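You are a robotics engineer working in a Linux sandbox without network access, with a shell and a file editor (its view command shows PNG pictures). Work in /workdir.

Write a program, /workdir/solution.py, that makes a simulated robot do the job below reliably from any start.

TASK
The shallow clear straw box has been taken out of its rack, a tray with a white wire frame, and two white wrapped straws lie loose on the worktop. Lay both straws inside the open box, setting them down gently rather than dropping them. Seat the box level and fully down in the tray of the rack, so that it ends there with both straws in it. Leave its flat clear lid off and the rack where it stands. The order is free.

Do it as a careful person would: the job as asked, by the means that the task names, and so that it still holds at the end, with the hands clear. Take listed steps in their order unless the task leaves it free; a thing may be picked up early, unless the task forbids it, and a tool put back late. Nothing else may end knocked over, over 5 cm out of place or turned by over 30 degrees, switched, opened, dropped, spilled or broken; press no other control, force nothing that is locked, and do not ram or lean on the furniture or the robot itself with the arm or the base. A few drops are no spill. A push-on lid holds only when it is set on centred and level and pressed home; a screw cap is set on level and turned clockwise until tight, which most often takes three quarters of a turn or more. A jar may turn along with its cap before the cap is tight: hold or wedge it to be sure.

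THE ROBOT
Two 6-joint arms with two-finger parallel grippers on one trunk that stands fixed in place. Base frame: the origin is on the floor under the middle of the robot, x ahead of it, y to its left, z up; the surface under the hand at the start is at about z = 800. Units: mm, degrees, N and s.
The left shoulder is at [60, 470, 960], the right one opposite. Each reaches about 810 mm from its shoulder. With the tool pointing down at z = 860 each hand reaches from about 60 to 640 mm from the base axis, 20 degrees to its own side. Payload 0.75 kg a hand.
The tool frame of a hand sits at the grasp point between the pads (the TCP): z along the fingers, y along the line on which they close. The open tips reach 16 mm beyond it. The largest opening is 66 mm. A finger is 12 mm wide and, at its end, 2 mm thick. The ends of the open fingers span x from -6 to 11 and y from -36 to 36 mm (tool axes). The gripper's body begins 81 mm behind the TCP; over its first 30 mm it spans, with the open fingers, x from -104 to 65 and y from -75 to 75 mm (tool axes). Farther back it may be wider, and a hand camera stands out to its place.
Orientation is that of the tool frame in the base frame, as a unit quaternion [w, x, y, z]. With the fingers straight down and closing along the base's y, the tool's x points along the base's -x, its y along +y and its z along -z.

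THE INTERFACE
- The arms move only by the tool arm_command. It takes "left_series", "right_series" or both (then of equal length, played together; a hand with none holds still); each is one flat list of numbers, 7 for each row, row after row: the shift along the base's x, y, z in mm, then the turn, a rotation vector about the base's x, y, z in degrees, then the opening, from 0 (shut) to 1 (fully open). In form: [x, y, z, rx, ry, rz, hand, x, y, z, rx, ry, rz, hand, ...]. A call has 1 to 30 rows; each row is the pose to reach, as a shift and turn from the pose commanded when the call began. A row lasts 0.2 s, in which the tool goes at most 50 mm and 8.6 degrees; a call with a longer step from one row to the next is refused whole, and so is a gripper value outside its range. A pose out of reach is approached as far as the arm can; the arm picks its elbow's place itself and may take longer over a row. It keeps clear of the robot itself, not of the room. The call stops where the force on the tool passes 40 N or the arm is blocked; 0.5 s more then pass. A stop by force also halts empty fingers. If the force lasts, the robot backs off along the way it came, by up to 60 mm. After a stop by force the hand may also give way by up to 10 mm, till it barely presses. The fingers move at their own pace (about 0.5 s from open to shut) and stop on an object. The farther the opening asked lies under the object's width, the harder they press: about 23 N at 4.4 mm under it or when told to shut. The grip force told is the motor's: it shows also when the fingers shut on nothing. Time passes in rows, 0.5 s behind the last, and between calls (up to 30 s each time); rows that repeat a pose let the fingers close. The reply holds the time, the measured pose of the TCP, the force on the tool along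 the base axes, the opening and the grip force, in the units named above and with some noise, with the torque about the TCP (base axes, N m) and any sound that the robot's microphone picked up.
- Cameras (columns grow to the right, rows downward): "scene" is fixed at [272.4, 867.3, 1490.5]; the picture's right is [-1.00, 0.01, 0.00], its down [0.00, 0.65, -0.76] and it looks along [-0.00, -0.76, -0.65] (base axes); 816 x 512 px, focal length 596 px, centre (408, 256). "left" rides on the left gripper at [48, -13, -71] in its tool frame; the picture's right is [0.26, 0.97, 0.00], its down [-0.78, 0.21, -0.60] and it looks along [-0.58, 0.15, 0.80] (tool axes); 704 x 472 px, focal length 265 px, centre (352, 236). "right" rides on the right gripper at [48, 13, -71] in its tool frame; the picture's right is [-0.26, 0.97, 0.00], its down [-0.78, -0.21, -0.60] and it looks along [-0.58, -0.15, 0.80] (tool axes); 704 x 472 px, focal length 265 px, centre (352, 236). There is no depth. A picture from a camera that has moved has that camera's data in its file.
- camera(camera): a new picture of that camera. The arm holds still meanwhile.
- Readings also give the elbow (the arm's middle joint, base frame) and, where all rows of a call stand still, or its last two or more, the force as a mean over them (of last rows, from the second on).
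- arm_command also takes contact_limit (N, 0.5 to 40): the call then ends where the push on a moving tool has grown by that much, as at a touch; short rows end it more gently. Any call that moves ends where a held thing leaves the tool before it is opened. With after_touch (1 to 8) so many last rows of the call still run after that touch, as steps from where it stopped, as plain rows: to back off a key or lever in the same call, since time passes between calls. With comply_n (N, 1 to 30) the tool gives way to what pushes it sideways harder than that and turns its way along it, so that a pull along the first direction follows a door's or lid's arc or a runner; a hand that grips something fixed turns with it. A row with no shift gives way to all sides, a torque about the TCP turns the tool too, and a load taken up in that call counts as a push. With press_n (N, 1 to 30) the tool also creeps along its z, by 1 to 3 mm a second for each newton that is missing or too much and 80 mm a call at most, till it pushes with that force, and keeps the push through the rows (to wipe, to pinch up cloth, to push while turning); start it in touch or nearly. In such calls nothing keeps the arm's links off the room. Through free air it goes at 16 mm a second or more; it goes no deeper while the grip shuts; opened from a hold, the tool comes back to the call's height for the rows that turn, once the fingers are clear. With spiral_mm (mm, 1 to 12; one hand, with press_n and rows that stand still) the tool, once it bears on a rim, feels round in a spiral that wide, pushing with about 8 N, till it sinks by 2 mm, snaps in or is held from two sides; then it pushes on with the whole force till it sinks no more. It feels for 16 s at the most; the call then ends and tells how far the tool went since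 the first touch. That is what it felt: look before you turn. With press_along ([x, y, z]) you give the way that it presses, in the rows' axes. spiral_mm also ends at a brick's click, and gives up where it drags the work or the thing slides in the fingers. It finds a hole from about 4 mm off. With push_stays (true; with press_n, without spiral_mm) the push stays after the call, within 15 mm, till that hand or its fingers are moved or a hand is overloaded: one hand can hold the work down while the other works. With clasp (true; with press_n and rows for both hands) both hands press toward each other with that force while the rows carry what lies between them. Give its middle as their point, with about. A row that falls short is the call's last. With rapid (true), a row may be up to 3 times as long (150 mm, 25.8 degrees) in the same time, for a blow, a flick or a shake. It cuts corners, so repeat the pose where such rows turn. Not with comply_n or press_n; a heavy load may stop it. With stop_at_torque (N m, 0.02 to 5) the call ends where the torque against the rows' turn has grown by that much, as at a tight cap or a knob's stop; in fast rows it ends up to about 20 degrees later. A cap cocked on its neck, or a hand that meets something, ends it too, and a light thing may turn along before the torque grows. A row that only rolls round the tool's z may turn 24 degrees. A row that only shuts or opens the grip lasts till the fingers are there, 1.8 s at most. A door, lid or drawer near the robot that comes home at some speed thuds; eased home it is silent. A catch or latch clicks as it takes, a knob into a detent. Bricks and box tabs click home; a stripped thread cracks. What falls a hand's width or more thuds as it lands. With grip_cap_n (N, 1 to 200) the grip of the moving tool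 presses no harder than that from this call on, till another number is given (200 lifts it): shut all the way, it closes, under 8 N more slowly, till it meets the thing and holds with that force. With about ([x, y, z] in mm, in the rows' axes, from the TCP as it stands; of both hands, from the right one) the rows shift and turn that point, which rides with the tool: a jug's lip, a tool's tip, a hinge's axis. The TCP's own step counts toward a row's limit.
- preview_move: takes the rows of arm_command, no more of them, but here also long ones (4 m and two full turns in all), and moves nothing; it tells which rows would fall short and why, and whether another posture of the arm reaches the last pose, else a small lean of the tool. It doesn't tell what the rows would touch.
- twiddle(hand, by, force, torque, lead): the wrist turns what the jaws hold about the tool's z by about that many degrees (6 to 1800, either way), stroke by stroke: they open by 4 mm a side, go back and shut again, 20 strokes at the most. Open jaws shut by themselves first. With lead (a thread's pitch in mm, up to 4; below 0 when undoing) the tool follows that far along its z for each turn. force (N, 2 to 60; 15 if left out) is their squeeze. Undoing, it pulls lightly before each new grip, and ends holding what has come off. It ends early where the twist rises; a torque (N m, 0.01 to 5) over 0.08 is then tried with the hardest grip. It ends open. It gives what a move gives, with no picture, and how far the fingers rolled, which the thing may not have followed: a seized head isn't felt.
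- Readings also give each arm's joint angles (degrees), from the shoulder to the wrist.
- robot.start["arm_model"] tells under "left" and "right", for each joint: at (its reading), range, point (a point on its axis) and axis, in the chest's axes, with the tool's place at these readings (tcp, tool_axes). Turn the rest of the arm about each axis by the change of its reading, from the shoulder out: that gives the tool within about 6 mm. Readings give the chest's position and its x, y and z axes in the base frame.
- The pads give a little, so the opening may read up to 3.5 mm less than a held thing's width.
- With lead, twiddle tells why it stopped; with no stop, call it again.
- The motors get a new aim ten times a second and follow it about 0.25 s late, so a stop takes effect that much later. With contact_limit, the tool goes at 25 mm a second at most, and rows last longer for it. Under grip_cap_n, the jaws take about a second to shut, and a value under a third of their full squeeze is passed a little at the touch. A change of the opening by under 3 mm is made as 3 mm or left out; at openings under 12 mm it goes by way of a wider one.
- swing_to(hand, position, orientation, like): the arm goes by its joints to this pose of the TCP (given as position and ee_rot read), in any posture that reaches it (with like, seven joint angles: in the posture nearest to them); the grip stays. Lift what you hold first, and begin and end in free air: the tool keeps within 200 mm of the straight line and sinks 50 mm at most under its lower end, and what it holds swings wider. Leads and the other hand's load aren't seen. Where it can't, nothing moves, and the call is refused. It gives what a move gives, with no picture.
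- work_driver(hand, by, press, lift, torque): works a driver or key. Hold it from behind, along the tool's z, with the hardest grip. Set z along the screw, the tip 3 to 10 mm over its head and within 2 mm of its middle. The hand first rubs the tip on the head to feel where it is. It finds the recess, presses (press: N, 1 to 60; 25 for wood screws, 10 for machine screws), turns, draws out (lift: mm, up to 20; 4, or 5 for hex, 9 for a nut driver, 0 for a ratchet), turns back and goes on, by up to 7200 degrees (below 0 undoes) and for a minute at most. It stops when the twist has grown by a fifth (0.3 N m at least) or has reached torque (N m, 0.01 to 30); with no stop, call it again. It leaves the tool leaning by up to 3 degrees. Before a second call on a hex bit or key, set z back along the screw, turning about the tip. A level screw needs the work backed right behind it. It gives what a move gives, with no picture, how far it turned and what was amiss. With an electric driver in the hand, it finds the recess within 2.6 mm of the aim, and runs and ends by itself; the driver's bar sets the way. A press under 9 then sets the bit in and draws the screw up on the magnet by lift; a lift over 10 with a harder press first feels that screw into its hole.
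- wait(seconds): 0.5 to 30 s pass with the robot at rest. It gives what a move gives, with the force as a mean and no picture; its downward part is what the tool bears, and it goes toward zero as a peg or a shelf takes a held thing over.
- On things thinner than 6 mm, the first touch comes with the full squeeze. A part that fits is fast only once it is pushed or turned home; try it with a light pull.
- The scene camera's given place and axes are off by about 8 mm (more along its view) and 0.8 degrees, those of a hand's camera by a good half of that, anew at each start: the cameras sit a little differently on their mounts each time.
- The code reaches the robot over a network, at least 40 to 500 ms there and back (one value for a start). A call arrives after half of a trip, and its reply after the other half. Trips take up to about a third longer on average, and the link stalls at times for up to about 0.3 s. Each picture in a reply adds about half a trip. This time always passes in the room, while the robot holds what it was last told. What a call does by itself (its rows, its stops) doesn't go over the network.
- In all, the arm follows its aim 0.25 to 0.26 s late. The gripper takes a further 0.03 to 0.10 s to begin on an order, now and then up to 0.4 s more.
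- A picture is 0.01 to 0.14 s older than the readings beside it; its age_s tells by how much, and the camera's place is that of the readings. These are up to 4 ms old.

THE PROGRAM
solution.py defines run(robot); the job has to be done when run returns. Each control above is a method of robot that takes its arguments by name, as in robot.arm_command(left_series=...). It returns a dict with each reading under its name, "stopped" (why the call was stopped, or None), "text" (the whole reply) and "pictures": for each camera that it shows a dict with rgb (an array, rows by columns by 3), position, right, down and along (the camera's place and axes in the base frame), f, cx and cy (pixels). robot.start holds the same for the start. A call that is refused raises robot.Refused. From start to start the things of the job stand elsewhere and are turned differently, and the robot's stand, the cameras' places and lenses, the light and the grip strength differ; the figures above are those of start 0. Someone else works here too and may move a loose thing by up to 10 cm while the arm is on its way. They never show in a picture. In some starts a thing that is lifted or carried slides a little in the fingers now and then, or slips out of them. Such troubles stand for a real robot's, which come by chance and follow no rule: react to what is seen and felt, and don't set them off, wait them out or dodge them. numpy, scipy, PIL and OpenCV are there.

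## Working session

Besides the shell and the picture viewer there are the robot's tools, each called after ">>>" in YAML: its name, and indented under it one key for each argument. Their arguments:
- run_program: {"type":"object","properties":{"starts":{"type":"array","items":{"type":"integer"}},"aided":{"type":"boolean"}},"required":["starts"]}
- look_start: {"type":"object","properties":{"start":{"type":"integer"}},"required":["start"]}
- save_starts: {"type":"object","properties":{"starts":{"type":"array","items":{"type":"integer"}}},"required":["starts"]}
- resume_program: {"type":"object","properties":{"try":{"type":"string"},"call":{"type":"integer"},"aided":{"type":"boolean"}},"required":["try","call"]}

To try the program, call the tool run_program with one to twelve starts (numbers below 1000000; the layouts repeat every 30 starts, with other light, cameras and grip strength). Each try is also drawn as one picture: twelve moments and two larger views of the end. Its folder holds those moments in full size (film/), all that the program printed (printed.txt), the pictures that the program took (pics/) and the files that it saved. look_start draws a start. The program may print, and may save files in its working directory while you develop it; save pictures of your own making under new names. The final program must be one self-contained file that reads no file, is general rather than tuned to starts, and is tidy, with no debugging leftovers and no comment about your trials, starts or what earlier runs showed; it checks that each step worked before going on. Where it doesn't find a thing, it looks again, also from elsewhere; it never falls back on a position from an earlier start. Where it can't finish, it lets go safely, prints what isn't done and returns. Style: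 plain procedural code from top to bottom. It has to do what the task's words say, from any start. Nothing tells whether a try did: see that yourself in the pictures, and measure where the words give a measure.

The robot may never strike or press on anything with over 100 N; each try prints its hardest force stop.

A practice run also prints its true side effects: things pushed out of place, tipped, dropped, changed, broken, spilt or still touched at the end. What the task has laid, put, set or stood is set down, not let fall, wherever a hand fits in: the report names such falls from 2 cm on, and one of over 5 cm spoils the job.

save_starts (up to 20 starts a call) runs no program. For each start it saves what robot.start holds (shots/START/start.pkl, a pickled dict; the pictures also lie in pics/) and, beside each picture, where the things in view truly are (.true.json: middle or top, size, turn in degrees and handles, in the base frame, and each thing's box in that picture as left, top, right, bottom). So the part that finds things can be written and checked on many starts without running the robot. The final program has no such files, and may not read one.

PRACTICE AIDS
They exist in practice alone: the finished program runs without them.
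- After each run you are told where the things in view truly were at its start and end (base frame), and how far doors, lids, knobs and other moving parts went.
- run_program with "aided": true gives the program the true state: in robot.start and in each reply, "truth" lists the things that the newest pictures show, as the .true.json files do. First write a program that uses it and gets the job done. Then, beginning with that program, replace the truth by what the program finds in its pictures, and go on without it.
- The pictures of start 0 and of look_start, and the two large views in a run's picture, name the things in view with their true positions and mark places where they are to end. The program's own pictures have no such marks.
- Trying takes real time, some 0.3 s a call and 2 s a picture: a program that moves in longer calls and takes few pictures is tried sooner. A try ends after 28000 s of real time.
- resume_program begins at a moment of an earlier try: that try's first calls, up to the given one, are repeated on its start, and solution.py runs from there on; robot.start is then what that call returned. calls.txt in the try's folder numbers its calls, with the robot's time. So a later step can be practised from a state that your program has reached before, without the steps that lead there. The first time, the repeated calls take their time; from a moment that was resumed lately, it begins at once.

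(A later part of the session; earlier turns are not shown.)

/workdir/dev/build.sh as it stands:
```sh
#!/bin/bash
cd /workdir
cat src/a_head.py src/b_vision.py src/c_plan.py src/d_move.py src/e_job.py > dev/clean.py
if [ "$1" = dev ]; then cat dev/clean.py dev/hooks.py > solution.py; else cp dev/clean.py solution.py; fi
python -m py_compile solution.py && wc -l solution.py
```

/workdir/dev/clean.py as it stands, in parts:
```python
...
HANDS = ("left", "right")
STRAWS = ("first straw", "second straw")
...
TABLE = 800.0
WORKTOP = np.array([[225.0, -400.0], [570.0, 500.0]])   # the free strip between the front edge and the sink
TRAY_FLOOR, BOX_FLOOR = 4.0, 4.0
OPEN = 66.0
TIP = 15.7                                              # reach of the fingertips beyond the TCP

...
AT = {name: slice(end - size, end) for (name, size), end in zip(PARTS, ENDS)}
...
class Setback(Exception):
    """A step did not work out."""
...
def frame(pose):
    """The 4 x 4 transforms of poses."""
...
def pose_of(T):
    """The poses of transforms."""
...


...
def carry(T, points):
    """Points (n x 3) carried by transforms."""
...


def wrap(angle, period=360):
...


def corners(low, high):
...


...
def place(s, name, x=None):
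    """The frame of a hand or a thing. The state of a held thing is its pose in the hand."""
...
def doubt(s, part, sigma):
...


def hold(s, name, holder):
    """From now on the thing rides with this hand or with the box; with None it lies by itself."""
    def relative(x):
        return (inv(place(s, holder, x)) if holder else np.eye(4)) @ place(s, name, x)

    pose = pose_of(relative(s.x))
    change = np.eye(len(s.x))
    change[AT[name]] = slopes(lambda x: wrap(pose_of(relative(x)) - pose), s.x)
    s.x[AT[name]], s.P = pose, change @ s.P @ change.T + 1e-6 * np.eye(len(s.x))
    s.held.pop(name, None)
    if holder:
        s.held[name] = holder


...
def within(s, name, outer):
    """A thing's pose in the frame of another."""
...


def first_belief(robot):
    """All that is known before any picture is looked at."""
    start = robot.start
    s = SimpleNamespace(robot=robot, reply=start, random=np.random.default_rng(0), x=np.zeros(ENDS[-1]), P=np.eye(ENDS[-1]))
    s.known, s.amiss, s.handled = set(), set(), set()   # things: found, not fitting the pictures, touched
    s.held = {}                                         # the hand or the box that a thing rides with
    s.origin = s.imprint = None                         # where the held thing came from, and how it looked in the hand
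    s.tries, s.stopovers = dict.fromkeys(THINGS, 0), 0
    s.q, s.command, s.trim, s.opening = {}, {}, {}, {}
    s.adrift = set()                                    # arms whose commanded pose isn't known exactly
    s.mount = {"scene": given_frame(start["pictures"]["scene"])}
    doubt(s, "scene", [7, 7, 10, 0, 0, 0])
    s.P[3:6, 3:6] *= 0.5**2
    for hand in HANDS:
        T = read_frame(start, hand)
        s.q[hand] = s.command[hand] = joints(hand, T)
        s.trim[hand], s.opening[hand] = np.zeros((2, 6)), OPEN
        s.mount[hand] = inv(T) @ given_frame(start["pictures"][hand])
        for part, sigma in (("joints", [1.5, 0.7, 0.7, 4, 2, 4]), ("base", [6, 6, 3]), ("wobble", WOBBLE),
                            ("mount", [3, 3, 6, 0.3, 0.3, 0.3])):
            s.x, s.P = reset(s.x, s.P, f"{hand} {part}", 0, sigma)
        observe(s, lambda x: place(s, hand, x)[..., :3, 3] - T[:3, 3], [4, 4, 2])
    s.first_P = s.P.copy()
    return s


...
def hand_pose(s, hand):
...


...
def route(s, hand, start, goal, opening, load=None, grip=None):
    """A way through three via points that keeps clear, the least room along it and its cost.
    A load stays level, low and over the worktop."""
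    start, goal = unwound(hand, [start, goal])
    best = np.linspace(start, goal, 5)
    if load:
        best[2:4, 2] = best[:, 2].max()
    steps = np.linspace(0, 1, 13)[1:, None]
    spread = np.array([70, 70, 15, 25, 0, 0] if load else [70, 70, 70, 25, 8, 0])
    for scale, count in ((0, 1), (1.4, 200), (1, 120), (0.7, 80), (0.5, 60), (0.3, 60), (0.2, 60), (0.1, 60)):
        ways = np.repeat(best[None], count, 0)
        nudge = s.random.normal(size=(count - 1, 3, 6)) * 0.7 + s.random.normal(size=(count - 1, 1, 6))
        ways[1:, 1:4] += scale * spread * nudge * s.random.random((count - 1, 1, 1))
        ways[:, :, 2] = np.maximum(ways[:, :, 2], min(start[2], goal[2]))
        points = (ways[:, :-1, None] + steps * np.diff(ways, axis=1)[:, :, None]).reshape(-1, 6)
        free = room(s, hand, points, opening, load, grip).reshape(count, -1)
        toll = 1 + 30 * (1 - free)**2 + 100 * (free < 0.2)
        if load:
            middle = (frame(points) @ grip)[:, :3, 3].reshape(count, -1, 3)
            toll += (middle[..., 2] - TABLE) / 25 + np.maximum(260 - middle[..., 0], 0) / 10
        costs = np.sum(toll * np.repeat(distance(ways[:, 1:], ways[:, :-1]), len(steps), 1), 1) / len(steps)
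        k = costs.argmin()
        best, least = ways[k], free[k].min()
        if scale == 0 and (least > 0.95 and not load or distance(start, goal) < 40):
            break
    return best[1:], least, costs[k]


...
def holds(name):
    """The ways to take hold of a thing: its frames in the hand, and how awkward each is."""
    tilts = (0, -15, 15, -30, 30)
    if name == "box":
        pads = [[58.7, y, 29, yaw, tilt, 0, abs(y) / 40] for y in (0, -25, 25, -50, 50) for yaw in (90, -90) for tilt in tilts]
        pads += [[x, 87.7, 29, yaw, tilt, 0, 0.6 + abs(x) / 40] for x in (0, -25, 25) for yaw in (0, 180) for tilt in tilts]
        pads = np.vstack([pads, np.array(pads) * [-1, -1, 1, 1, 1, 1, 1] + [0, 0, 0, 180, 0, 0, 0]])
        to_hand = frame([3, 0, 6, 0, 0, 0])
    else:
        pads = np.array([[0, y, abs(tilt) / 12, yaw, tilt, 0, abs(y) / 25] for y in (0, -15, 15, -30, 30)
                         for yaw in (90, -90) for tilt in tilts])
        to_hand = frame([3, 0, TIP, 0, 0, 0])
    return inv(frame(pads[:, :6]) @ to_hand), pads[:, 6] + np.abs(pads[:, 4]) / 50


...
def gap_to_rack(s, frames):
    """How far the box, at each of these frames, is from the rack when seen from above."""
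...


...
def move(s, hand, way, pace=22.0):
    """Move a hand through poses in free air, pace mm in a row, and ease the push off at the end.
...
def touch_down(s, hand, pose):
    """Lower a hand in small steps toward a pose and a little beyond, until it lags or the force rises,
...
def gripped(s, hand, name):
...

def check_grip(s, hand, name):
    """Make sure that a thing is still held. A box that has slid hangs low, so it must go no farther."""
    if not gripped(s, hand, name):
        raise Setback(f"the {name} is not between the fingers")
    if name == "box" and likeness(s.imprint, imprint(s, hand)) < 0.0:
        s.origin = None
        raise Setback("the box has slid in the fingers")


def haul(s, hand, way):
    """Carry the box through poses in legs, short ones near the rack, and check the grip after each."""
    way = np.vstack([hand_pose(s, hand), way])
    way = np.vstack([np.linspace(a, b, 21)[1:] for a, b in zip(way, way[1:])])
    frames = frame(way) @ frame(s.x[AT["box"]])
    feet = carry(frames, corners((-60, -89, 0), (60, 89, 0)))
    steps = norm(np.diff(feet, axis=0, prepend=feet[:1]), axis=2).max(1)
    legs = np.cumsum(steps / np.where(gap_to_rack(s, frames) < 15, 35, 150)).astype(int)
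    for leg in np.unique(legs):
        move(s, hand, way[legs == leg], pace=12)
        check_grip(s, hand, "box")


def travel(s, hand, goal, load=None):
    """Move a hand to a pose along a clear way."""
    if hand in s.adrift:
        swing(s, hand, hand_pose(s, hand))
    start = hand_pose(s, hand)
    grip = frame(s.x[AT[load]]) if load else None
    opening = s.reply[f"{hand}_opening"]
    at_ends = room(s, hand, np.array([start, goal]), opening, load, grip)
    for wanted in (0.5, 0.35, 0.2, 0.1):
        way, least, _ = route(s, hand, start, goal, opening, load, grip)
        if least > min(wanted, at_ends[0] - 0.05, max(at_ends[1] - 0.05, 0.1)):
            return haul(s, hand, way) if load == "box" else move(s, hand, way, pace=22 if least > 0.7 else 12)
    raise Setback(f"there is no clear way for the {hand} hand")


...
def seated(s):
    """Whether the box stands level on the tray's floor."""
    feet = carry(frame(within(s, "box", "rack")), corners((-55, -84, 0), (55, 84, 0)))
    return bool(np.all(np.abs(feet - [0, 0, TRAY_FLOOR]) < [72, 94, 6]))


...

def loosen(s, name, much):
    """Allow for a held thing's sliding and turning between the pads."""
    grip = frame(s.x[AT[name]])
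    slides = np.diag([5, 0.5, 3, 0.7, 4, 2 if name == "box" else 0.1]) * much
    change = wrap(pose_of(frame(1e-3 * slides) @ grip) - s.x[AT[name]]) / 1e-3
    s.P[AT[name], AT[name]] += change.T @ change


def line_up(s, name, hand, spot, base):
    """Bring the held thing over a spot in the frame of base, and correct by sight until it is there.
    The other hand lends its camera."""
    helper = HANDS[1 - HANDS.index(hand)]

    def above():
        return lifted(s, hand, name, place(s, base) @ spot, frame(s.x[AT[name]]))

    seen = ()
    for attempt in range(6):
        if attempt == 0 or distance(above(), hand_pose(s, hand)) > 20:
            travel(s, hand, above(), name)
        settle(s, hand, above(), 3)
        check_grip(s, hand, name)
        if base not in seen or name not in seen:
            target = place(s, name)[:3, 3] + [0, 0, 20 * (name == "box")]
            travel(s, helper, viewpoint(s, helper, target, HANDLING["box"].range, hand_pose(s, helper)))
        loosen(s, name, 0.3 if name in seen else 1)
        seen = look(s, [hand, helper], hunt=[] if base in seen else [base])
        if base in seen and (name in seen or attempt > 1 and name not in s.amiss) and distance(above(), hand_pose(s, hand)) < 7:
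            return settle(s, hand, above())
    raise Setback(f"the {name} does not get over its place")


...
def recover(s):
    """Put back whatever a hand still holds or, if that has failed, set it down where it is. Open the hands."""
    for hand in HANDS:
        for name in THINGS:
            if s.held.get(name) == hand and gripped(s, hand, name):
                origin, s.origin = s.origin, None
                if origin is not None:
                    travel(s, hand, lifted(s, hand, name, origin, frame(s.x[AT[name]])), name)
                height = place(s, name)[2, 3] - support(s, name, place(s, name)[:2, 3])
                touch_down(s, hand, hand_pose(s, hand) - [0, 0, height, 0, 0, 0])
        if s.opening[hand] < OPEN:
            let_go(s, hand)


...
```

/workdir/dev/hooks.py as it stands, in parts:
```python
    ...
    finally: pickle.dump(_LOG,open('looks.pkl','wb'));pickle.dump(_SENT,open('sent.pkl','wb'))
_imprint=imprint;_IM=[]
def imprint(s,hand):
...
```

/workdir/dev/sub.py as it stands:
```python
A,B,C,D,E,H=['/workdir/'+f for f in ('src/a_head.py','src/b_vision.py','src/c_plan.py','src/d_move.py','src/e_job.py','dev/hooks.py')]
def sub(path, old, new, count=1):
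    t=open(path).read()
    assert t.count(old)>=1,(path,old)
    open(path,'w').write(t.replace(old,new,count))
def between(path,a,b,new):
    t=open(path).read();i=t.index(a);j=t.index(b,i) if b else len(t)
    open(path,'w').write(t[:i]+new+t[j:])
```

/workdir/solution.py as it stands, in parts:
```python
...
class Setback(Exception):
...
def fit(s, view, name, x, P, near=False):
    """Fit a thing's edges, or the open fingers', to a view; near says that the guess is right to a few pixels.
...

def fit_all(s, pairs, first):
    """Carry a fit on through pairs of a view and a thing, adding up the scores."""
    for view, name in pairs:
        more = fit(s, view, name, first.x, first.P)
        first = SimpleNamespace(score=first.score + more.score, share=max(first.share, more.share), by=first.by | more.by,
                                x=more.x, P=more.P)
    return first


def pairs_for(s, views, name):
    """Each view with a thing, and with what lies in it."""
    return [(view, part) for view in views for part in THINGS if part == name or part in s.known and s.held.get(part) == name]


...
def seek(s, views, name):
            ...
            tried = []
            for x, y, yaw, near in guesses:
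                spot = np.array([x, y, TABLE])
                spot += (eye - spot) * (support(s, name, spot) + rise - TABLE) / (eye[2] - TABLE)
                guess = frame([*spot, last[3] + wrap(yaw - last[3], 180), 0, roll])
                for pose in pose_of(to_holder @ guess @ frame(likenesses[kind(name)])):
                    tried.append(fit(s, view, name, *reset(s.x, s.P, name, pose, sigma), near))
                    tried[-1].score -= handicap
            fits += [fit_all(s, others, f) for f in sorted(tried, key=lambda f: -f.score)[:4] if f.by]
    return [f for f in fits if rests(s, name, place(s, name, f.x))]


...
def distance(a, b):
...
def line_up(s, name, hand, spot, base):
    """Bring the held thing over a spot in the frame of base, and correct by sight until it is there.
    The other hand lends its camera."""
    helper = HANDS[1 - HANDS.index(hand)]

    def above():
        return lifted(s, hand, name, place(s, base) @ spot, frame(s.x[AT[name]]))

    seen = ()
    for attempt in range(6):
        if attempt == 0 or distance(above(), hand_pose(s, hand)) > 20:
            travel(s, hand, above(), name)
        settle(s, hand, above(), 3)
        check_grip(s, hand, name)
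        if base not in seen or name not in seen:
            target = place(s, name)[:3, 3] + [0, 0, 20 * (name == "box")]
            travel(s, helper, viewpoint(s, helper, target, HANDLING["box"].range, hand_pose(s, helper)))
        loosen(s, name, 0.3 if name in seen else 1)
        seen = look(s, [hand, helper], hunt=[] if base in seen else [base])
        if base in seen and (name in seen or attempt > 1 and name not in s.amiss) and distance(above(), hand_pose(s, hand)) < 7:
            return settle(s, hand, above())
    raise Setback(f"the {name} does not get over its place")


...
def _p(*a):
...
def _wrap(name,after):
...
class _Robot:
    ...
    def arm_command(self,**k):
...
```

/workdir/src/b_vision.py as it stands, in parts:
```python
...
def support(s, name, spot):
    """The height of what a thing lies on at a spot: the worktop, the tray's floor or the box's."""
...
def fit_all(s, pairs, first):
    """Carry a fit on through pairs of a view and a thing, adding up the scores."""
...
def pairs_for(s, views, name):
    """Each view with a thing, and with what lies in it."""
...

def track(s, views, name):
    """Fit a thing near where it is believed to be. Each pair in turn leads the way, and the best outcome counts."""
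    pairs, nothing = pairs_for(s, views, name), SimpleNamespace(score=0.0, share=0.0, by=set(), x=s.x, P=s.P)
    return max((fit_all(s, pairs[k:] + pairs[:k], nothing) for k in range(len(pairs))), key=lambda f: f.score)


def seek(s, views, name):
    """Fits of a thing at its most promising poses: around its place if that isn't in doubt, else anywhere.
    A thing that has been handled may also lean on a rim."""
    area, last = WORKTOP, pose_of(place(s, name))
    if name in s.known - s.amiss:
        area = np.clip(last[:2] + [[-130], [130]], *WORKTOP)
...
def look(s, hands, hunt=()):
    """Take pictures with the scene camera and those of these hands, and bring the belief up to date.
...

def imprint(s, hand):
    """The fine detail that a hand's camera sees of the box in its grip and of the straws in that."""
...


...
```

```bash
cd /workdir && for s in 1 2 3 6 8 22; do echo "== $s"; grep -E "^     box .*(left|right) " runs/064_start$s/trace.txt | cut -c1-200; done; cat dev/rp.py dev/lk.py
```

```text
== 1
     box    slr [391.8  21.3 833.3 -70.6   0.8  -2.3] right t266/1.0 ERR [-0.4 -0.7  1.3 -0.6  1. ]
     box    slr [ 425.4 -234.8  833.7  -96.7    0.3   -0.3] right t272/0.9 ERR [ 0.5 -0.9 -0.3 -0.7  0. ]
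== 2
     box    sl- [ 336.8 -212.4  841.7 -173.     0.1   -0.5] right t225/0.9 ERR [-1.2 -0.6  0.7 -1.   0. ]
== 3
     box    s-r [335.9 104.7 835.3 -62.5   0.3   0.4] left t335/1.0 ERR [3.8 0.5 0.3 0.5 1. ]
     box    slr [ 405.  -136.7  839.9 -103.6   -1.1    0.5] right t259/0.9 ERR [ 5.   0.7  0.9 -0.6  1. ]
== 6
     box    slr [ 474.  -143.3  838.8  -88.9    1.2    0.9] right t110/0.6 ERR [1.7 1.2 0.8 1.1 1. ]
== 8
     box    sl- [474.  -90.6 836.5 -89.2  -0.5  -1.6] right t133/0.6 ERR [ 4.6 -1.4  0.5  0.8  2. ]
     box    sl- [475.9 -97.4 838.4 -90.1   0.4   0.6] right t157/0.6 ERR [ 4.7 -0.5  0.4 -0.1  1. ]
== 22
     box    s-r [294.7  62.5 830.7  48.4  -0.8   0. ] left t151/1.0 ERR [-0.4  1.3  0.7  0.4  0. ]
     box    --- [ 304.6 -148.5  837.5   89.5    0.3    2.5] right t52/1.0 ERR [-5.6  1.6 -1.5  1.5  1. ]
     box    sl- [ 321.1 -150.1  841.7   87.5    1.8   -2. ] right t55/0.9 ERR [2.4 1.6 1.7 0.5 3. ]
     box    sl- [ 314.5 -146.6  841.    89.2    0.4    0. ] right t72/1.0 ERR [2.5 3.5 2.  1.2 0. ]
"""replay looks offline: rp.py [-t] RUN i j ...   (-t: make a let-go thing's prior tight)"""
import sys; sys.path.insert(0,'/workdir/dev')
import lk; from lk import *
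import os; os.chdir('/tmp')
G=vars(lk); exec(open('/workdir/dev/hooks.py').read().replace("open('trace.txt','w')","sys.stdout"),G)
A=[a for a in sys.argv[1:] if a[0]!='-']
r=A[0];LL=looks(r);ims=[];lab=[]
for i in map(int,A[1:]):
    L=LL[i];s=state(L);P=pics(L)
    if '-t' in sys.argv:
        for n in s.known:
            if n not in s.held and s.P[AT[n],AT[n]][2,2]>8: s.x,s.P=reset(s.x,s.P,n,s.x[AT[n]],[3,3,.5,2,.4,.4])
    s.robot=G['_Robot'](SimpleNamespace(start=None,Refused=None,camera=lambda camera:{'pictures':P,'truth':L['truth']}))
    G['look'](s,[c for c in L['cameras'] if c!='scene'],L['hunt'])
    f=next((a[2:] for a in sys.argv if a.startswith('-f')),0)
    if f!=0:
        for c in L['cameras']: ims.append(shot(L,c,s,focus={'1':STRAWS[0],'2':STRAWS[1]}.get(f,f or None)));lab.append('%s %d %s'%(r,i,c))
if ims: sheet(ims,2 if len(ims)<7 else 3,'/workdir/dev/v.png',lab,1 if len(ims)<7 else .75)
import sys,time,pickle,glob,copy; sys.path.insert(0,'/workdir/dev')
from sheet import sheet
exec(''.join(open('/workdir/src/'+f+'.py').read() for f in ('a_head','b_vision','c_plan','d_move','e_job')))
np.set_printoptions(suppress=True,linewidth=220,precision=1)
def rundir(r):
    a,_,b=str(r).partition('s'); return sorted(glob.glob('/workdir/runs/%03d_start%s'%(int(a),b or '*')))[0]
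def looks(r): return pickle.load(open(rundir(r)+'/looks.pkl','rb'))
def pics(L): return {c:{**p,'rgb':cv2.imdecode(p['rgb'],1)[...,::-1].copy()} for c,p in L['pics'].items()}
def state(L,when='before'):
    s=SimpleNamespace(**{"amiss":set(),**copy.deepcopy(L[when])});P=pics(L)
    s.robot=SimpleNamespace(camera=lambda camera:{'pictures':P});return s
COL={'rack':(0,200,255),'box':(0,255,0),'first straw':(255,0,0),'second straw':(255,0,255),'left':(255,255,0),'right':(255,255,0)}
def drawfit(im,s,v,n,x,col,txt='',k=1,o=(0,0)):
    e=outline(inv(camera_frame(s,v.camera,x))@place(s,n,x),EDGES[kind(n)])[0];e=e[e[...,2].min(1)>15];uv=(pixels(v,e)+.5-o)*k-.5
    for a,b in uv:
        if max(np.abs(a).max(),np.abs(b).max())>1e4: continue
        a,b=a+(b-a)*.3,a+(b-a)*.7;cv2.line(im,(a*16).astype(int),(b*16).astype(int),col,1,cv2.LINE_AA,4)
    if len(uv) and txt:cv2.putText(im,txt,uv[0,0].astype(int),0,.45,col,1,cv2.LINE_AA)
def shot(L,c,s=None,draw=True,focus=None):
    s=s or state(L,'after');p=pics(L)[c];v=make_view(s,c,p);im=p['rgb'];k,o=1,(0,0)
    if focus:
        m=pixels(v,carry(inv(camera_frame(s,c,s.x))@place(s,focus),np.array([[0,0,15.]])))[0];k=3 if c=='scene' else 2
        w,h=704//k,472//k;o=np.clip(m-[w/2,h/2],0,[im.shape[1]-w,im.shape[0]-h]).astype(int)
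        im=cv2.resize(im[o[1]:o[1]+h,o[0]:o[0]+w],None,fx=k,fy=k,interpolation=cv2.INTER_CUBIC)
    im=np.ascontiguousarray(im)
    if draw:
        for n in s.known: drawfit(im,s,v,n,s.x,COL[n],k=k,o=o)
    return im
if __name__=='__main__':
    A=sys.argv[1:];draw='-n' not in A;focus=next((a[2:] for a in A if a.startswith('-f')),None)
    focus={'1':STRAWS[0],'2':STRAWS[1]}.get(focus,focus);ims=[];lab=[]
    for a in A:
        if a[0]=='-': continue
        r,items=a.split(':');LL=looks(r)
        for it in items.split(','):
            i=int(it.rstrip('lrs'));L=LL[i]
            for c in L['cameras']:
                if it[-1].isdigit() or c[0] in it: ims.append(shot(L,c,draw=draw,focus=focus));lab.append('%s %d %s'%(r,i,c))
    sheet(ims,2 if len(ims)<7 else 3,'/workdir/dev/v.png',lab,1 if len(ims)<7 else .75)
```

```bash
cd /workdir && cp -r src src_v7 && cat > /tmp/ed.py <<'EOF'
import sys; sys.path.insert(0,'/workdir/dev')
from sub import *
between(B,'def imprint(s, hand):',None,'')
sub(A,'''    s.origin = s.imprint = None                         # where the held thing came from, and how it looked in the hand
''','''    s.origin = None                                     # where the held thing came from
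''')
between(H,'_imprint=imprint',None,'')
sub(E,'''    if name == "box":
        s.imprint = imprint(s, hand)
''','')
between(E,'def loosen(s, name, much):','def line_up','')
sub(A,'''def hold(s, name, holder):''','''def loosened(s, name, much):
    """The covariance that allows for a held thing's sliding and turning between the pads."""
    slides = np.diag([5, 0.5, 3, 0.7, 4, 2 if name == "box" else 0.1]) * much
    change = np.zeros((6, len(s.x)))
    change[:, AT[name]] = wrap(pose_of(frame(1e-3 * slides) @ frame(s.x[AT[name]])) - s.x[AT[name]]) / 1e-3
    return s.P + change.T @ change


def hold(s, name, holder):''')
sub(E,'loosen(s, name, 0.3 if name in seen else 1)','s.P = loosened(s, name, 0.3 if name in seen else 1)')
between(B,'def track(s, views, name):','def seek(','''def track(s, views, name):
    """Fit a thing near where it is believed to be; a box in the fingers may also have slid a good way.
    Each pair in turn leads the way, and the best outcome counts."""
    pairs, priors = pairs_for(s, views, name), [(s.P, 0.0)]
    if name == "box" and name in s.held:
        priors.append((loosened(s, name, 3), 15.0))
    return max((fit_all(s, pairs[k:] + pairs[:k], SimpleNamespace(score=-handicap, share=0.0, by=set(), x=s.x, P=P))
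                for P, handicap in priors for k in range(len(pairs))), key=lambda f: f.score)


''')
between(D,'def check_grip(','def travel(','''def check_grip(s, hand, name):
    if not gripped(s, hand, name):
        raise Setback(f"the {name} is not between the fingers")


def watch_box(s, hand):
    """Look at the carried box, and give the height of its lowest corner. If it has slid so that it hangs low
    or drags the rack, it must go no farther."""
    check_grip(s, hand, "box")
    before = carry(place(s, "rack"), FEET)
    s.P = loosened(s, "box", 0.3)
    for straw in STRAWS:
        doubt(s, straw, np.array([5, 5, 0, 3, 0, 0]) * (straw in s.held))
    look(s, HANDS)
    height = carry(place(s, "box"), FEET)[:, 2].min() - TABLE
    if height < 14 or norm(carry(place(s, "rack"), FEET) - before, axis=1).max() > 8:
        s.origin = None
        raise Setback("the box has slid in the fingers")
    return height


def haul(s, hand, way):
    """Carry the box through poses in legs, short ones near the rack, and high enough to clear the tray's rim."""
    way = np.vstack([hand_pose(s, hand), way])
    way = np.vstack([np.linspace(a, b, 21)[1:] for a, b in zip(way, way[1:])])
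    frames = frame(way) @ frame(s.x[AT["box"]])
    feet = carry(frames, FEET)
    steps = norm(np.diff(feet, axis=0, prepend=feet[:1]), axis=2).max(1)
    legs = np.cumsum(steps / np.where(gap_to_rack(s, frames) < 15, 35, 150)).astype(int)
    for leg in np.unique(legs):
        way[:, 2] += max(28 - watch_box(s, hand), 0)
        move(s, hand, way[legs == leg], pace=12)


''')
sub(A,'''TRAY_FLOOR, BOX_FLOOR = 4.0, 4.0
''','''TRAY_FLOOR, BOX_FLOOR = 4.0, 4.0
FEET = np.array([[x, y, 0.0] for x in (-55, 55) for y in (-84, 84)])    # the corners of the box's underside
''')
sub(E,'carry(frame(within(s, "box", "rack")), corners((-55, -84, 0), (55, 84, 0)))','carry(frame(within(s, "box", "rack")), FEET)')
sub(C,'''        ways[:, :, 2] = np.maximum(ways[:, :, 2], min(start[2], goal[2]))
''','''        ways[:, :, 2] = np.clip(ways[:, :, 2], min(start[2], goal[2]), max(start[2], goal[2]) + headroom)
''')
sub(C,'''    spread = np.array([70, 70, 15, 25, 0, 0] if load else [70, 70, 70, 25, 8, 0])
''','''    spread = np.array([70, 70, 15, 25, 0, 0] if load else [70, 70, 70, 25, 8, 0])
    headroom = {None: np.inf, "box": 8}.get(load, 0)
''')
sub(E,'''                height = place(s, name)[2, 3] - support(s, name, place(s, name)[:2, 3])
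                touch_down(s, hand, hand_pose(s, hand) - [0, 0, height, 0, 0, 0])
''','''                under = place(s, name) @ [*within(s, hand, name)[:2], 0, 1]
                touch_down(s, hand, hand_pose(s, hand) - [0, 0, under[2] - support(s, name, under), 0, 0, 0])
''')
EOF
python /tmp/ed.py && python - <<'EOF'
t=open('/workdir/src/b_vision.py').read().rstrip('\n')+'\n\n\n'
open('/workdir/src/b_vision.py','w').write(t)
EOF
grep -n "pinch\|jaws\|touch\|Setback" runs/064_start1/trace.txt | cut -c1-330 | head -20
```

```text
30:#27 touch l [441.9 162.9 814.5 -73.2  30.2   0.2] None z [7.9 5.2 4.  3.6 2.8 0.9 0.6 0.1 0.  0.4] Fz [ 6.5  4.3  3.9  4.3  4.4  4.6  4.4  5.3  9.7 -1.1] err [-0.3 -1.2  0.4  0.2 -0.1  0.2]
34:   jaws [9.5, 11.6] 11.0 2.2 1.4s
35:#31 pinch 11.60 -> 11.0 2.2 [441.2 161.4 817.  -73.   30.    0.3]
47:#48 touch l [ 425.6  -74.3  819.1 -198.2   29.4    0.6] None z [9.8 7.7 3.3 3.2 0.4 0.4 0.3 0.2 0.4] Fz [-2.3 -0.9  0.4  2.4  2.7  3.6  3.8  5.2 -1.4] err [-1.1 -0.1  0.4 -0.3 -0.2 -0.2]
83:#80 touch l [374.2 121.1 817.2 -95.5 -29.5   0.2] None z [8.5 7.3 5.8 5.3 4.8 3.2 2.9 0.5 0.5 0.5 0.5] Fz [ 6.4  6.3  4.9  5.5  6.2  5.4  6.1  4.6  6.4  8.3 -2.6] err [ 2.1 -0.4  0.5 -0.  -0.1  0.5]
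88:   jaws [9.5, 11.6] 9.9 0.1 1.4s
90:   jaws [7.5, 9.7] 9.9 0.0 1.6s
91:#87 pinch 9.70 -> 9.9 0.0 [376.5 120.6 821.1 -95.6 -29.7   0.7]
119:#116 touch l [398.6 183.5 817.  -95.3 -29.5   0.1] None z [8.4 7.5 7.  5.1 5.  3.2 2.5 1.  0.6 0.6 0.6 0.6] Fz [ 3.8  5.7  5.6  5.9  6.   5.9  6.1  5.9  8.6  9.3 12.8 -0.5] err [ 1.7 -0.7  0.6 -0.4 -0.3  0.6]
123:   jaws [9.5, 11.6] 11.0 2.4 1.4s
124:#120 pinch 11.60 -> 11.0 2.4 [400.2 182.6 818.7 -95.9 -29.7   0.8]
140:#140 touch l [461.  -64.1 821.3 -18.6 -29.4  -0.1] None z [10.2  7.3  1.6  1.5  1.1  1.1  1.4] Fz [ 4.   5.1  2.4  6.3  4.7  5.8 -1.5] err [ 0.1  0.4  1.4 -0.   0.1  0.2]
194:#183 touch r [310.1  -5.4 832.5 110.6   0.9  -1.7] None z [10.1  6.4  4.8  4.5  4.   3.9  3.9  3.9  4.1] Fz [ 4.9  4.5  4.8  5.2  6.3 10.8 10.9 13.  -3.4] err [ 0.7  0.4  4.1  0.2 -0.3 -0.4]
288:#266 touch r [ 419.4 -293.6  842.1  174.4   -0.4    0. ] None z [9.5 8.1 6.7 5.2 4.5 2.9 1.5 0.7 0.3 0.3 0.2] Fz [ 4.4  5.5  5.4  4.7  4.8  4.4  5.1  5.2  6.5 10.7 -3.9] err [-0.  -0.3  0.2  0.1 -0.1 -0. ]
```

```bash
cd /workdir && sed -n 62,125p runs/064_start1/trace.txt | cut -c1-250
```

```text
     box    slr [435.1 -69.6 799.9 -88.6  -0.4  -0.4]  t97/1.0 | t256/1.0 [237 16 3] ERR [ 0.2 -1.4 -0.1  0.4  0. ]
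     first  slr [ 433.8  -77.6  804.1 -108.7    0.2   -0.1] box t35/0.9 | t84/0.9 [77 69 -31] ERR [-0.2 -0.7  0.1 -0.7  0. ]
     second slr [376.8 145.4 800.   -4.9  -0.2   0.5]  t37/1.0 | t113/1.0 [104 37] ERR [ 0.8 -0.6  0.   0.1  0. ]
   route l least 0.40 0.9s
CHOOSE second straw ('8.3', 'left', array([ -0. , -24.7,  17.6, -90. , -30. ,  -0. ]), array([434.8, -55.5, 803.8,  71.4,   0.5,   0.2])) 0.9s
#60 move l [422.3 151.5 952.1 -95.5   5.6   0. ] err [ 0.6  1.5  2.6  0.1 -0.1  0.2] F [-8.2, 7.6, -4.4] op 65.5 0.1 t 125.8
#62 LOOK 6 ['scene', 'left'] hunt ['second straw'] 2.4s
     rack   sl- [ 425.6 -231.3  800.4  -96.1    0.1   -0.2]  t170/1.0 | t266/1.0 ERR [ 0.6 -1.3  0.4 -0.1  0. ]
     box    sl- [435.3 -69.4 799.9 -88.8  -0.4  -0.4]  t95/1.0 | t247/1.0 ERR [ 0.4 -1.3 -0.1  0.2  0. ]
     first  sl- [ 434.   -77.7  804.  -108.8    0.5   -0.3] box t35/0.9 | t83/1.0 ERR [-0.  -0.8  0.  -0.8  0. ]
     second sl- [376.8 145.3 800.   -5.1  -0.2   0.5]  t28/0.9 | t75/1.0 [63] ERR [ 0.8 -0.7 -0.  -0.1  0. ]
#63 move l [374.5 120.5 862.3 -95.2 -29.5   0.2] err [-0.4  0.  -0.4 -0.3  0.2  0. ] F [0.8, 0.3, -1.5] op 65.5 0.2 t 131.2
#65 LOOK 7 ['scene', 'left'] hunt ['second straw'] 2.1s
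     rack   sl- [ 425.7 -230.8  800.3  -96.3    0.2   -0.2]  t170/1.0 | t272/1.0 ERR [ 0.7 -0.8  0.3 -0.3  0. ]
     box    sl- [435.2 -69.4 799.9 -88.7  -0.4  -0.4]  t95/1.0 | t145/1.0 ERR [ 0.4 -1.2 -0.1  0.3  0. ]
     first  sl- [ 434.4  -77.6  804.2 -108.9    0.9   -0.5] box t34/0.9 | t61/0.9 ERR [ 0.4 -0.7  0.2 -0.9  0. ]
     second sl- [376.6 145.8 799.9  -5.4  -0.2   0.5]  t13/0.4 | t40/0.5 [25] ERR [ 0.6 -0.2 -0.1 -0.4  0. ]
#66 fingers l 0 -> 0.0 16.4 [374.6 118.9 863.  -96.1 -29.6   0.9]
#67 fingers l 30 -> 29.9 0.1 [374.6 118.6 863.2 -96.1 -29.6   0.9]
#68 move l [374.2 121.1 844.2 -95.5 -29.5   0.2] err [-0.6 -0.3 -0.2 -0.2  0.1 -0.1] F [-0.6, -0.4, -1.3] op 29.9 0.1 t 139.1
#69 move l [374.2 121.1 828.5 -95.5 -29.5   0.2] err [-0.7  0.3 -0.3 -0.   0.1  0.1] F [-1.0, -0.7, 0.0] op 29.9 0.0 t 141.1
#80 touch l [374.2 121.1 817.2 -95.5 -29.5   0.2] None z [8.5 7.3 5.8 5.3 4.8 3.2 2.9 0.5 0.5 0.5 0.5] Fz [ 6.4  6.3  4.9  5.5  6.2  5.4  6.1  4.6  6.4  8.3 -2.6] err [ 2.1 -0.4  0.5 -0.  -0.1  0.5]
#81 move l [376.3 120.7 818.9 -95.6 -29.6   0.7] err [-0.2  0.3 -0.9 -0.2  0.1 -0. ] F [3.2, -3.8, -3.3] op 29.9 0.1 t 151.6
#82 move l [376.3 120.7 819.4 -95.6 -29.6   0.7] err [-0.2 -0.1 -1.1  0.   0.1 -0.2] F [2.9, -2.2, -1.7] op 29.9 0.0 t 153.4
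#83 move l [376.3 120.7 819.9 -95.6 -29.6   0.7] err [ 0.8  0.3  0.4  0.1 -0.   0.1] F [3.1, -1.2, -1.6] op 29.9 0.1 t 155.2
#84 fingers l 13 -> 13.1 0.1 [377.  120.8 820.5 -95.4 -29.6   0.8]
   jaws [9.5, 11.6] 9.9 0.1 1.4s
#86 fingers l 13 -> 13.1 0.0 [377.1 120.8 820.8 -95.5 -29.7   0.7]
   jaws [7.5, 9.7] 9.9 0.0 1.6s
#87 pinch 9.70 -> 9.9 0.0 [376.5 120.6 821.1 -95.6 -29.7   0.7]
#88 fingers l 17.9 -> 17.9 0.1 [376.7 120.6 821.2 -95.6 -29.8   0.7]
#89 move l [376.7 120.6 880.  -95.6 -29.8   0.7] err [ 0.7 -0.1  0.3  0.1  0.  -0.3] F [3.1, -2.4, -0.7] op 17.9 0.1 t 164.2
#90 move l [ 230.  400. 1090.  -55.  -15.    0.] err [ 0.6  1.1  0.2 -0.3 -0.2  0.2] F [-0.4, 1.2, -3.8] op 17.9 0.1 t 169.4
#91 fingers l 66.0 -> 65.5 0.1 [ 230.6  401.1 1090.4  -55.3  -15.2    0.2]
#94 LOOK 8 ['scene', 'left', 'right'] hunt ['rack', 'box', 'first straw', 'second straw'] 17.0s
     rack   slr [ 425.7 -230.9  800.3  -96.3    0.2   -0.2]  t169/1.0 | t416/1.0 [397 171 30] ERR [ 0.7 -0.9  0.3 -0.3  0. ]
     box    slr [435.2 -69.4 799.9 -88.6  -0.3  -0.3]  t97/1.0 | t255/1.0 [241 20 -19] ERR [ 0.4 -1.3 -0.1  0.4  0. ]
     first  slr [ 434.2  -77.6  804.3 -108.8    1.    -0.3] box t35/0.9 | t83/0.9 [71 50 -16] ERR [ 0.2 -0.7  0.3 -0.8  0. ]
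     second slr [400.7 207.8 799.9  -5.1  -0.    0. ]  t-33/1.0 | t-138/1.0 [128 84 68] ERR [ 0.7 -1.2 -0.1 -0.1  0. ]
   route l least 0.38 0.9s
CHOOSE second straw ('8.7', 'left', array([ -0. , -24.7,  17.6, -90. , -30. ,  -0. ]), array([434.9, -55.4, 803.8,  71.4,   0.4,   0.2])) 1.0s
#95 move l [398.7 219.7 946.8 -27.1   6.5   0. ] err [-0.8 -0.7 -1.1 -0.1 -0.1 -0.1] F [-2.2, 2.0, -3.1] op 65.5 0.0 t 193.6
#97 LOOK 9 ['scene', 'left'] hunt ['second straw'] 2.2s
     rack   s-- [ 425.8 -231.2  800.4  -96.1    0.1   -0.2]  t170/1.0 | t172/1.0 ERR [ 0.8 -1.2  0.4 -0.1  0. ]
     box    s-- [435.2 -69.5 799.9 -88.7  -0.4  -0.4]  t97/1.0 | t99/1.0 ERR [ 0.3 -1.4 -0.1  0.3  0. ]
     first  s-- [ 434.1  -77.6  804.3 -108.8    1.2   -0.3] box t36/0.9 | t36/0.9 ERR [ 0.1 -0.7  0.3 -0.8  0. ]
     second sl- [400.8 208.  799.9  -5.1  -0.1   0.2]  t38/1.0 | t85/1.0 [72 58] ERR [ 0.8 -1.1 -0.1 -0.1  0. ]
#98 move l [398.6 183.3 862.4 -95.1 -29.8   0.1] err [-1.8 -0.5 -0.5  0.3  0.1 -0.3] F [-4.3, 0.8, -2.5] op 65.5 0.1 t 200.3
#100 LOOK 10 ['scene', 'left'] hunt ['second straw'] 2.7s
     rack   sl- [ 425.7 -231.1  800.3  -96.1    0.2   -0.2]  t170/1.0 | t222/1.0 ERR [ 0.7 -1.1  0.3 -0.1  0. ]
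     box    sl- [435.1 -69.6 800.  -88.7  -0.4  -0.4]  t96/1.0 | t170/1.0 ERR [ 0.3 -1.4 -0.   0.3  0. ]
     first  sl- [ 434.   -77.5  804.4 -108.9    1.6   -0.2] box t35/0.9 | t60/0.9 ERR [-0.1 -0.6  0.4 -0.9  0. ]
     second sl- [400.9 208.4 799.7  -5.3  -0.1   0.5]  t12/0.4 | t38/0.5 [24] ERR [ 0.9 -0.7 -0.3 -0.3  0. ]
#101 fingers l 0 -> 0.0 16.1 [396.5 183.3 863.2 -95.8 -30.    0.5]
#102 fingers l 30 -> 29.9 0.1 [396.6 183.6 863.2 -95.6 -30.    0.5]
#103 move l [398.6 183.5 844.  -95.3 -29.5   0.1] err [ 0.9  0.5  0.6 -0.1  0.1  0.2] F [-0.8, 0.6, -2.3] op 29.9 0.0 t 208.7
#104 move l [398.6 183.5 828.3 -95.3 -29.5   0.1] err [-0.5  0.   0.2  0.2 -0.  -0.1] F [-3.3, 0.8, -2.1] op 29.9 0.1 t 210.7
#116 touch l [398.6 183.5 817.  -95.3 -29.5   0.1] None z [8.4 7.5 7.  5.1 5.  3.2 2.5 1.  0.6 0.6 0.6 0.6] Fz [ 3.8  5.7  5.6  5.9  6.   5.9  6.1  5.9  8.6  9.3 12.8 -0.5] err [ 1.7 -0.7  0.6 -0.4 -0.3  0.6]
#117 move l [400.3 182.9 818.8 -95.7 -29.8   0.7] err [-0.5  0.1 -0.6  0.1  0.1 -0.2] F [1.9, -0.3, -2.0] op 29.9 0.0 t 221.9
#118 move l [400.3 182.9 819.3 -95.7 -29.8   0.7] err [-0.3 -0.  -0.7  0.   0.1 -0.1] F [-4.2, 2.8, -2.3] op 29.9 0.1 t 223.7
#119 fingers l 13 -> 13.1 0.0 [400.1 182.7 818.6 -95.9 -29.7   0.6]
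   jaws [9.5, 11.6] 11.0 2.4 1.4s
#120 pinch 11.60 -> 11.0 2.4 [400.2 182.6 818.7 -95.9 -29.7   0.8]
#121 move l [400.2 182.6 838.7 -95.9 -29.7   0.8] err [ 1.1 -0.8  0.8 -0.2 -0.2  0.4] F [5.5, -2.5, -3.1] op 11.0 2.5 t 228.4
```

```bash
cd /workdir && export OMP_NUM_THREADS=1 OPENBLAS_NUM_THREADS=1 && grep -n -B3 -A3 -E "^     box .*right " runs/064_start22/trace.txt | cut -c1-200
```

```text
259-#231 move l [316.9  -2.5 990.8 -86.6 -35.    0. ] err [ 0.2  1.3 -1.8  0.3  0.6 -0.1] F [-3.7, 4.6, -3.2] op 65.7 0.1 t 436.8
260-#234 LOOK 21 ['scene', 'right', 'left'] hunt ['rack'] 5.1s
261-     rack   sl- [ 313.3 -145.7  801.6  -91.3   -0.5   -0. ]  t50/0.3 | t129/0.6 [115 95 72] ERR [2.3 1.3 1.6 0.7 0. ]
262:     box    --- [ 304.6 -148.5  837.5   89.5    0.3    2.5] right t52/1.0 ERR [-5.6  1.6 -1.5  1.5  1. ]
263-     first  -l- [ 305.3 -133.8  841.7  -70.1    0.3   -2.4] box t42/1.0 ERR [ 3.4 -1.7 -1.3 -1.1  1. ]
264-     second --- [ 304.4 -162.8  841.7  -70.7    0.5   -2.5] box t-18/0.9 ERR [ 7.5 -6.8 -1.3 -8.7  1. ]
265-#235 move r [ 314.  -207.1  878.5  178.2    2.1    1. ] err [-1.  -0.9 -1.8 -0.2 -0.3  0.2] F [0.8, -1.6, -4.5] op 2.2 25.1 t 444.1
--
267-#237 move l [327.  -10.9 982.3 -86.2 -35.1   0.2] err [-1.8 -0.3 -0.8 -0.1  0.  -0.1] F [0.8, -2.4, 0.6] op 65.7 0.1 t 446.0
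268-#240 LOOK 22 ['scene', 'right', 'left'] hunt [] 2.7s
269-     rack   slr [ 313.3 -146.3  801.6  -91.3   -0.5   -0. ]  t54/0.4 | t151/0.6 ERR [2.3 0.7 1.6 0.7 0. ]
270:     box    sl- [ 321.1 -150.1  841.7   87.5    1.8   -2. ] right t55/0.9 ERR [2.4 1.6 1.7 0.5 3. ]
271-     first  --- [ 321.9 -135.2  845.5  -72.1   -2.7    1.2] box t-10/0.9 ERR [11.8 -2.1  2.5 -2.1  3. ]
272-     second --- [ 320.  -164.2  846.3  -72.6   -2.4    1.2] box t-37/0.6 ERR [14.9 -7.1  2.3 -9.6  3. ]
273-#241 move r [ 308.  -208.   874.6  179.2   -0.2    0.1] err [ 1.2  1.3  1.2  0.   0.3 -0.2] F [7.3, 6.7, 0.5] op 2.2 25.2 t 450.9
274-#242 imprint 26 0.18 [ 314.6 -147.9  841.1   88.7    0.3   -0.3] [([312.0, -150.0, 859.0], 0)]
275-#245 LOOK 23 ['scene', 'right', 'left'] hunt [] 2.7s
276-     rack   slr [ 313.3 -145.9  801.6  -91.2   -0.5   -0. ]  t48/0.3 | t129/0.6 ERR [2.3 1.2 1.6 0.8 0. ]
277:     box    sl- [ 314.5 -146.6  841.    89.2    0.4    0. ] right t72/1.0 ERR [2.5 3.5 2.  1.2 0. ]
278-     first  --- [ 315.1 -131.9  845.2  -70.4   -0.7   -0.2] box t-12/1.0 ERR [12.1  0.2  2.2 -1.4  0. ]
279-     second --- [ 314.  -160.9  845.3  -71.    -0.5   -0.2] box t-47/0.8 ERR [15.  -4.8  2.3 -9.   0. ]
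280-#246 move r [ 307.4 -208.6  874.6  178.8   -0.1    0.2] err [ 0.8  0.6 -0.7  0.4  0.  -0.2] F [7.8, 7.3, 0.6] op 2.2 24.9 t 455.8
```

```bash
cd /workdir && cat > /tmp/ed.py <<'EOF'
import sys; sys.path.insert(0,'/workdir/dev')
from sub import *
between(B,'def fit_all(s, pairs, first):','def pairs_for','''def fit_all(s, name, pairs, first):
    """Carry a thing's fit on through pairs of a view and a part, adding up the scores.
    What lies in the thing may have slid about, so it can only speak for the fit."""
    for view, part in pairs:
        more = fit(s, view, part, first.x, first.P)
        first = SimpleNamespace(score=first.score + (more.score if part == name else max(more.score, 0)),
                                share=max(first.share, more.share), by=first.by | more.by, x=more.x, P=more.P)
    return first


''')
sub(B,'max((fit_all(s, pairs[k:]','max((fit_all(s, name, pairs[k:]')
sub(B,'fit_all(s, others, f)','fit_all(s, name, others, f)')
sub(E,'''        if base in seen and (name in seen or attempt > 1 and name not in s.amiss) and distance(above(), hand_pose(s, hand)) < 7:
''','''        trusted = name in seen or attempt > 1 and (name not in s.amiss or s.tries[name] > 1)
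        if base in seen and trusted and distance(above(), hand_pose(s, hand)) < 7:
''')
open(H,'a').write('''_wrap('watch_box',lambda r,t,s,hand:_p('   watch %.1f'%r))
''')
open('/workdir/dev/inject.py','w').write('''
# test harness: only the box is moved, and its grip is eased once
_std=still_to_do
def still_to_do(s): return [n for n in _std(s) if n=='box']
_wb=watch_box;_N=[0,0]
def watch_box(s,hand):
    near=gap_to_rack(s,place(s,'box')[None])[0]<15
    _N[0]+=near
    if _N[0]==WHEN and not _N[1]:
        _N[1]=1
        r=s.robot.arm_command(**{hand+'_series':[0,0,0,0,0,0,0]*ROWS},grip_cap_n=CAP);_p('INJECT',r[hand+'_opening'],r[hand+'_grasp_force'],r['stopped'])
        r=s.robot.arm_command(**{hand+'_series':[0,0,0,0,0,0,0]*3},grip_cap_n=200);_p('INJECT',r[hand+'_opening'],r[hand+'_grasp_force'],r['stopped'])
        s.reply=r
    return _wb(s,hand)
''')
EOF
python /tmp/ed.py && dev/build.sh dev && (echo "WHEN,ROWS,CAP=2,5,1"; cat dev/inject.py) >> solution.py
```

```text
1420 solution.py
```

>>> run_program:
  starts: [2,8]
  aided: true

```text
start 2: the program ran to its end; ended at 185 s after 92 calls; force stops 0; side effects: none; picture: runs/065_start2/film.png
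truly, at the start (base frame, mm): wrapped straw middle [290.0, 150.0, 803.0], turned 101.0 degrees; clear straw box middle [400.0, 40.0, 820.0], turned -90.0 degrees; wrapped straw middle [342.0, 316.0, 803.0], turned -27.0 degrees; cup rack top [341.0, -212.0, 804.0], turned -172.0 degrees; cup rack middle [344.0, -234.0, 904.0], turned -172.0 degrees; bottle cap middle [616.0, 441.0, 917.0], turned -30.0 degrees; bottle cap middle [671.0, 399.0, 954.0], turned -20.0 degrees
truly, at the end (base frame, mm): wrapped straw middle [290.0, 150.0, 803.0], turned 101.0 degrees; clear straw box middle [338.0, -213.0, 824.0], turned -172.0 degrees; wrapped straw middle [342.0, 316.0, 803.0], turned -27.0 degrees; cup rack top [341.0, -212.0, 804.0], turned -172.0 degrees; cup rack middle [344.0, -234.0, 904.0], turned -172.0 degrees; straw box lid middle [330.0, -550.0, 802.0], turned -90.0 degrees; bottle cap middle [616.0, 441.0, 917.0], turned -30.0 degrees; glove box middle [450.0, 650.0, 821.0], turned -90.0 degrees
truly, parts that move: top left unit drawer slides from 0 (shut) to 273 (open) mm: 0 at the start, 0 to 0 on the way, 0 at the end; right sink cupboard door turns from 0 (shut) to 108 (open) degrees: 0 at the start, 0 to 0 on the way, 0 at the end
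Both straws lie in the box, and the box is seated.

start 8: the program ran to its end; ended at 187 s after 97 calls; force stops 0; side effects: none; picture: runs/065_start8/film.png
truly, at the start (base frame, mm): wrapped straw middle [496.0, 260.0, 803.0], turned -105.0 degrees; clear straw box middle [380.0, 102.0, 820.0], turned 17.0 degrees; wrapped straw middle [379.0, 298.0, 803.0], turned 5.0 degrees; cup rack top [470.0, -100.0, 804.0], turned 90.0 degrees; cup rack middle [448.0, -100.0, 904.0], turned 90.0 degrees; bottle cap middle [666.0, 491.0, 917.0], turned -30.0 degrees
truly, at the end (base frame, mm): wrapped straw middle [496.0, 260.0, 803.0], turned -105.0 degrees; clear straw box middle [471.0, -99.0, 824.0], turned -90.0 degrees; wrapped straw middle [379.0, 298.0, 803.0], turned 5.0 degrees; cup rack top [470.0, -100.0, 804.0], turned 90.0 degrees; straw box lid middle [380.0, -500.0, 802.0], turned -90.0 degrees; cup rack middle [448.0, -100.0, 904.0], turned 90.0 degrees
truly, parts that move: left sink cupboard door turns from 0 (shut) to 108 (open) degrees: 0 at the start, 0 to 0 on the way, 0 at the end
Both straws lie in the box, and the box is seated.
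```

```bash
cd /workdir && for s in 2 8; do echo == $s; grep -E "INJECT|watch|^     box .*(right|left) |!" runs/065_start$s/trace.txt | cut -c1-200; done
```

```text
== 2
     box    sl- [400.6  37.4 828.3 -90.8  -1.    0.6] right t110/0.8 ERR [ 0.3 -0.2  0.3 -0.8  1. ]
   watch 26.4
     box    sl- [ 324.9  -15.9  832.  -102.5   -0.8    0. ] right t112/0.4 ERR [-0.1 -0.7 -1.  -0.5  1. ]
   watch 31.2
INJECT 2.9 3.7 None
INJECT 2.0 33.1 None
     box    sl- [ 316.5  -36.   832.8 -110.    -1.    -0.5] right t94/0.4 ERR [-0.3 -0.7 -0.2  0.   1. ]
   watch 31.1
     box    sl- [ 312.8  -58.8  833.8 -118.7   -1.4    0. ] right t87/0.3 ERR [ 1.  -2.3  0.8  0.3  1. ]
   watch 32.4
     box    sl- [ 306.6  -81.9  835.7 -127.6   -1.5   -0.2] right t76/0.3 ERR [-0.  -1.5  0.7  0.4  1. ]
   watch 33.9
     box    sl- [ 300.2  -99.4  837.2 -134.2   -0.8    0.3] right t52/0.3 ERR [ 1.4 -2.1  0.2  0.8  1. ]
   watch 36.0
     box    s-- [ 295.7 -118.   835.3 -141.7   -1.     1.6] right t48/0.5 ERR [ 1.7 -3.3 -0.8  0.3  1. ]
   watch 32.0
     box    s-- [ 288.9 -145.2  837.6 -150.2   -1.2    1.8] right t59/0.5 ERR [ 1.9 -3.5 -1.5 -0.2  1. ]
   watch 33.8
     box    sl- [ 288.9 -171.5  833.7 -155.4   -1.     3.2] right t59/0.6 ERR [ 0.8 -3.3 -2.3 -0.4  1. ]
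   watch 28.0
     box    sl- [ 307.4 -184.2  837.6 -161.9   -0.9   -0.8] right t49/0.6 ERR [-0.2 -1.4 -0.4  0.1  1. ]
   watch 35.6
     box    sl- [ 323.7 -200.7  836.7 -167.9   -0.1   -0.2] right t56/0.5 ERR [-0.2 -0.8 -1.3  0.1  1. ]
   watch 36.3
     box    sl- [ 336.5 -212.7  839.9 -172.6   -0.5   -0.3] right t107/0.8 ERR [-0.3 -0.8  0.9 -0.6  1. ]
== 8
     box    sl- [380.3  97.  828.5  17.1   1.8  -2.3] right t122/0.8 ERR [ 0.7 -2.1 -0.6  0.1  1. ]
   watch 23.4
     box    sl- [422.4  79.8 836.   -6.5  -0.1  -1.4] right t113/0.8 ERR [ 1.4 -1.7  1.   0.5  1. ]
   watch 33.8
INJECT 4.3 3.4 None
INJECT 1.9 33.3 None
     box    sl- [439.7  66.9 835.1 -16.6   0.6  -1.2] right t132/0.8 ERR [ 1.  -1.7  2.1  0.4  1. ]
   watch 32.6
     box    sl- [451.   51.4 836.6 -26.    1.6  -0.8] right t142/0.8 ERR [ 0.6 -1.5  1.6  0.   1. ]
   watch 33.8
     box    sl- [459.   35.7 837.8 -34.5   0.9  -0.7] right t119/0.8 ERR [ 0.4 -1.3  0.8 -0.5  1. ]
   watch 35.9
     box    sl- [466.3  18.4 838.  -43.9   2.1  -0.9] right t128/0.8 ERR [-1.  -0.9  0.9  0.1  1. ]
   watch 34.6
     box    sl- [472.1   2.4 840.3 -51.9   1.7  -0.8] right t98/0.8 ERR [-0.3  0.1  1.3 -0.9  1. ]
   watch 37.6
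     box    sl- [473.4 -18.5 835.5 -62.    1.8  -1.1] right t73/0.7 ERR [-1.   0.1  0.5 -1.   1. ]
   watch 32.1
     box    sl- [475.8 -36.7 835.8 -69.9   1.6  -1. ] right t76/0.7 ERR [-0.7  0.9  1.8 -0.9  1. ]
   watch 32.8
     box    sl- [473.9 -57.1 837.8 -76.6   0.7  -0.8] right t58/0.6 ERR [ 0.2  1.8  1.8 -0.6  1. ]
   watch 35.9
     box    sl- [473.8 -85.3 840.6 -85.3   0.1  -1.3] right t56/0.6 ERR [ 0.3 -1.3  1.5 -0.3  1. ]
   watch 38.5
     box    sl- [469.7 -97.6 841.4 -90.3   0.1   0.4] right t140/0.8 ERR [-0.4 -0.6  1.4 -0.3  1. ]
```

```bash
cd /workdir && export OMP_NUM_THREADS=1 OPENBLAS_NUM_THREADS=1 && grep -n "LOOK" runs/065_start2/trace.txt | head -12; python dev/lk.py 65s2:3r,8r,8s,8l 65s8:8r,8s
```

```text
7:#7 LOOK 0 ['scene', 'left', 'right'] hunt ['rack', 'box', 'first straw', 'second straw'] 14.9s
16:#10 LOOK 1 ['scene', 'right'] hunt ['box'] 2.2s
22:#13 LOOK 2 ['scene', 'right'] hunt ['box'] 2.2s
34:#22 LOOK 3 ['scene', 'left', 'right'] hunt [] 1.3s
41:#26 LOOK 4 ['scene', 'left', 'right'] hunt [] 1.5s
50:#32 LOOK 5 ['scene', 'left', 'right'] hunt [] 1.7s
57:#36 LOOK 6 ['scene', 'left', 'right'] hunt [] 1.8s
64:#40 LOOK 7 ['scene', 'left', 'right'] hunt [] 1.9s
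71:#44 LOOK 8 ['scene', 'left', 'right'] hunt [] 1.9s
78:#48 LOOK 9 ['scene', 'left', 'right'] hunt [] 1.9s
85:#52 LOOK 10 ['scene', 'left', 'right'] hunt [] 2.0s
92:#56 LOOK 11 ['scene', 'left', 'right'] hunt [] 2.0s
```

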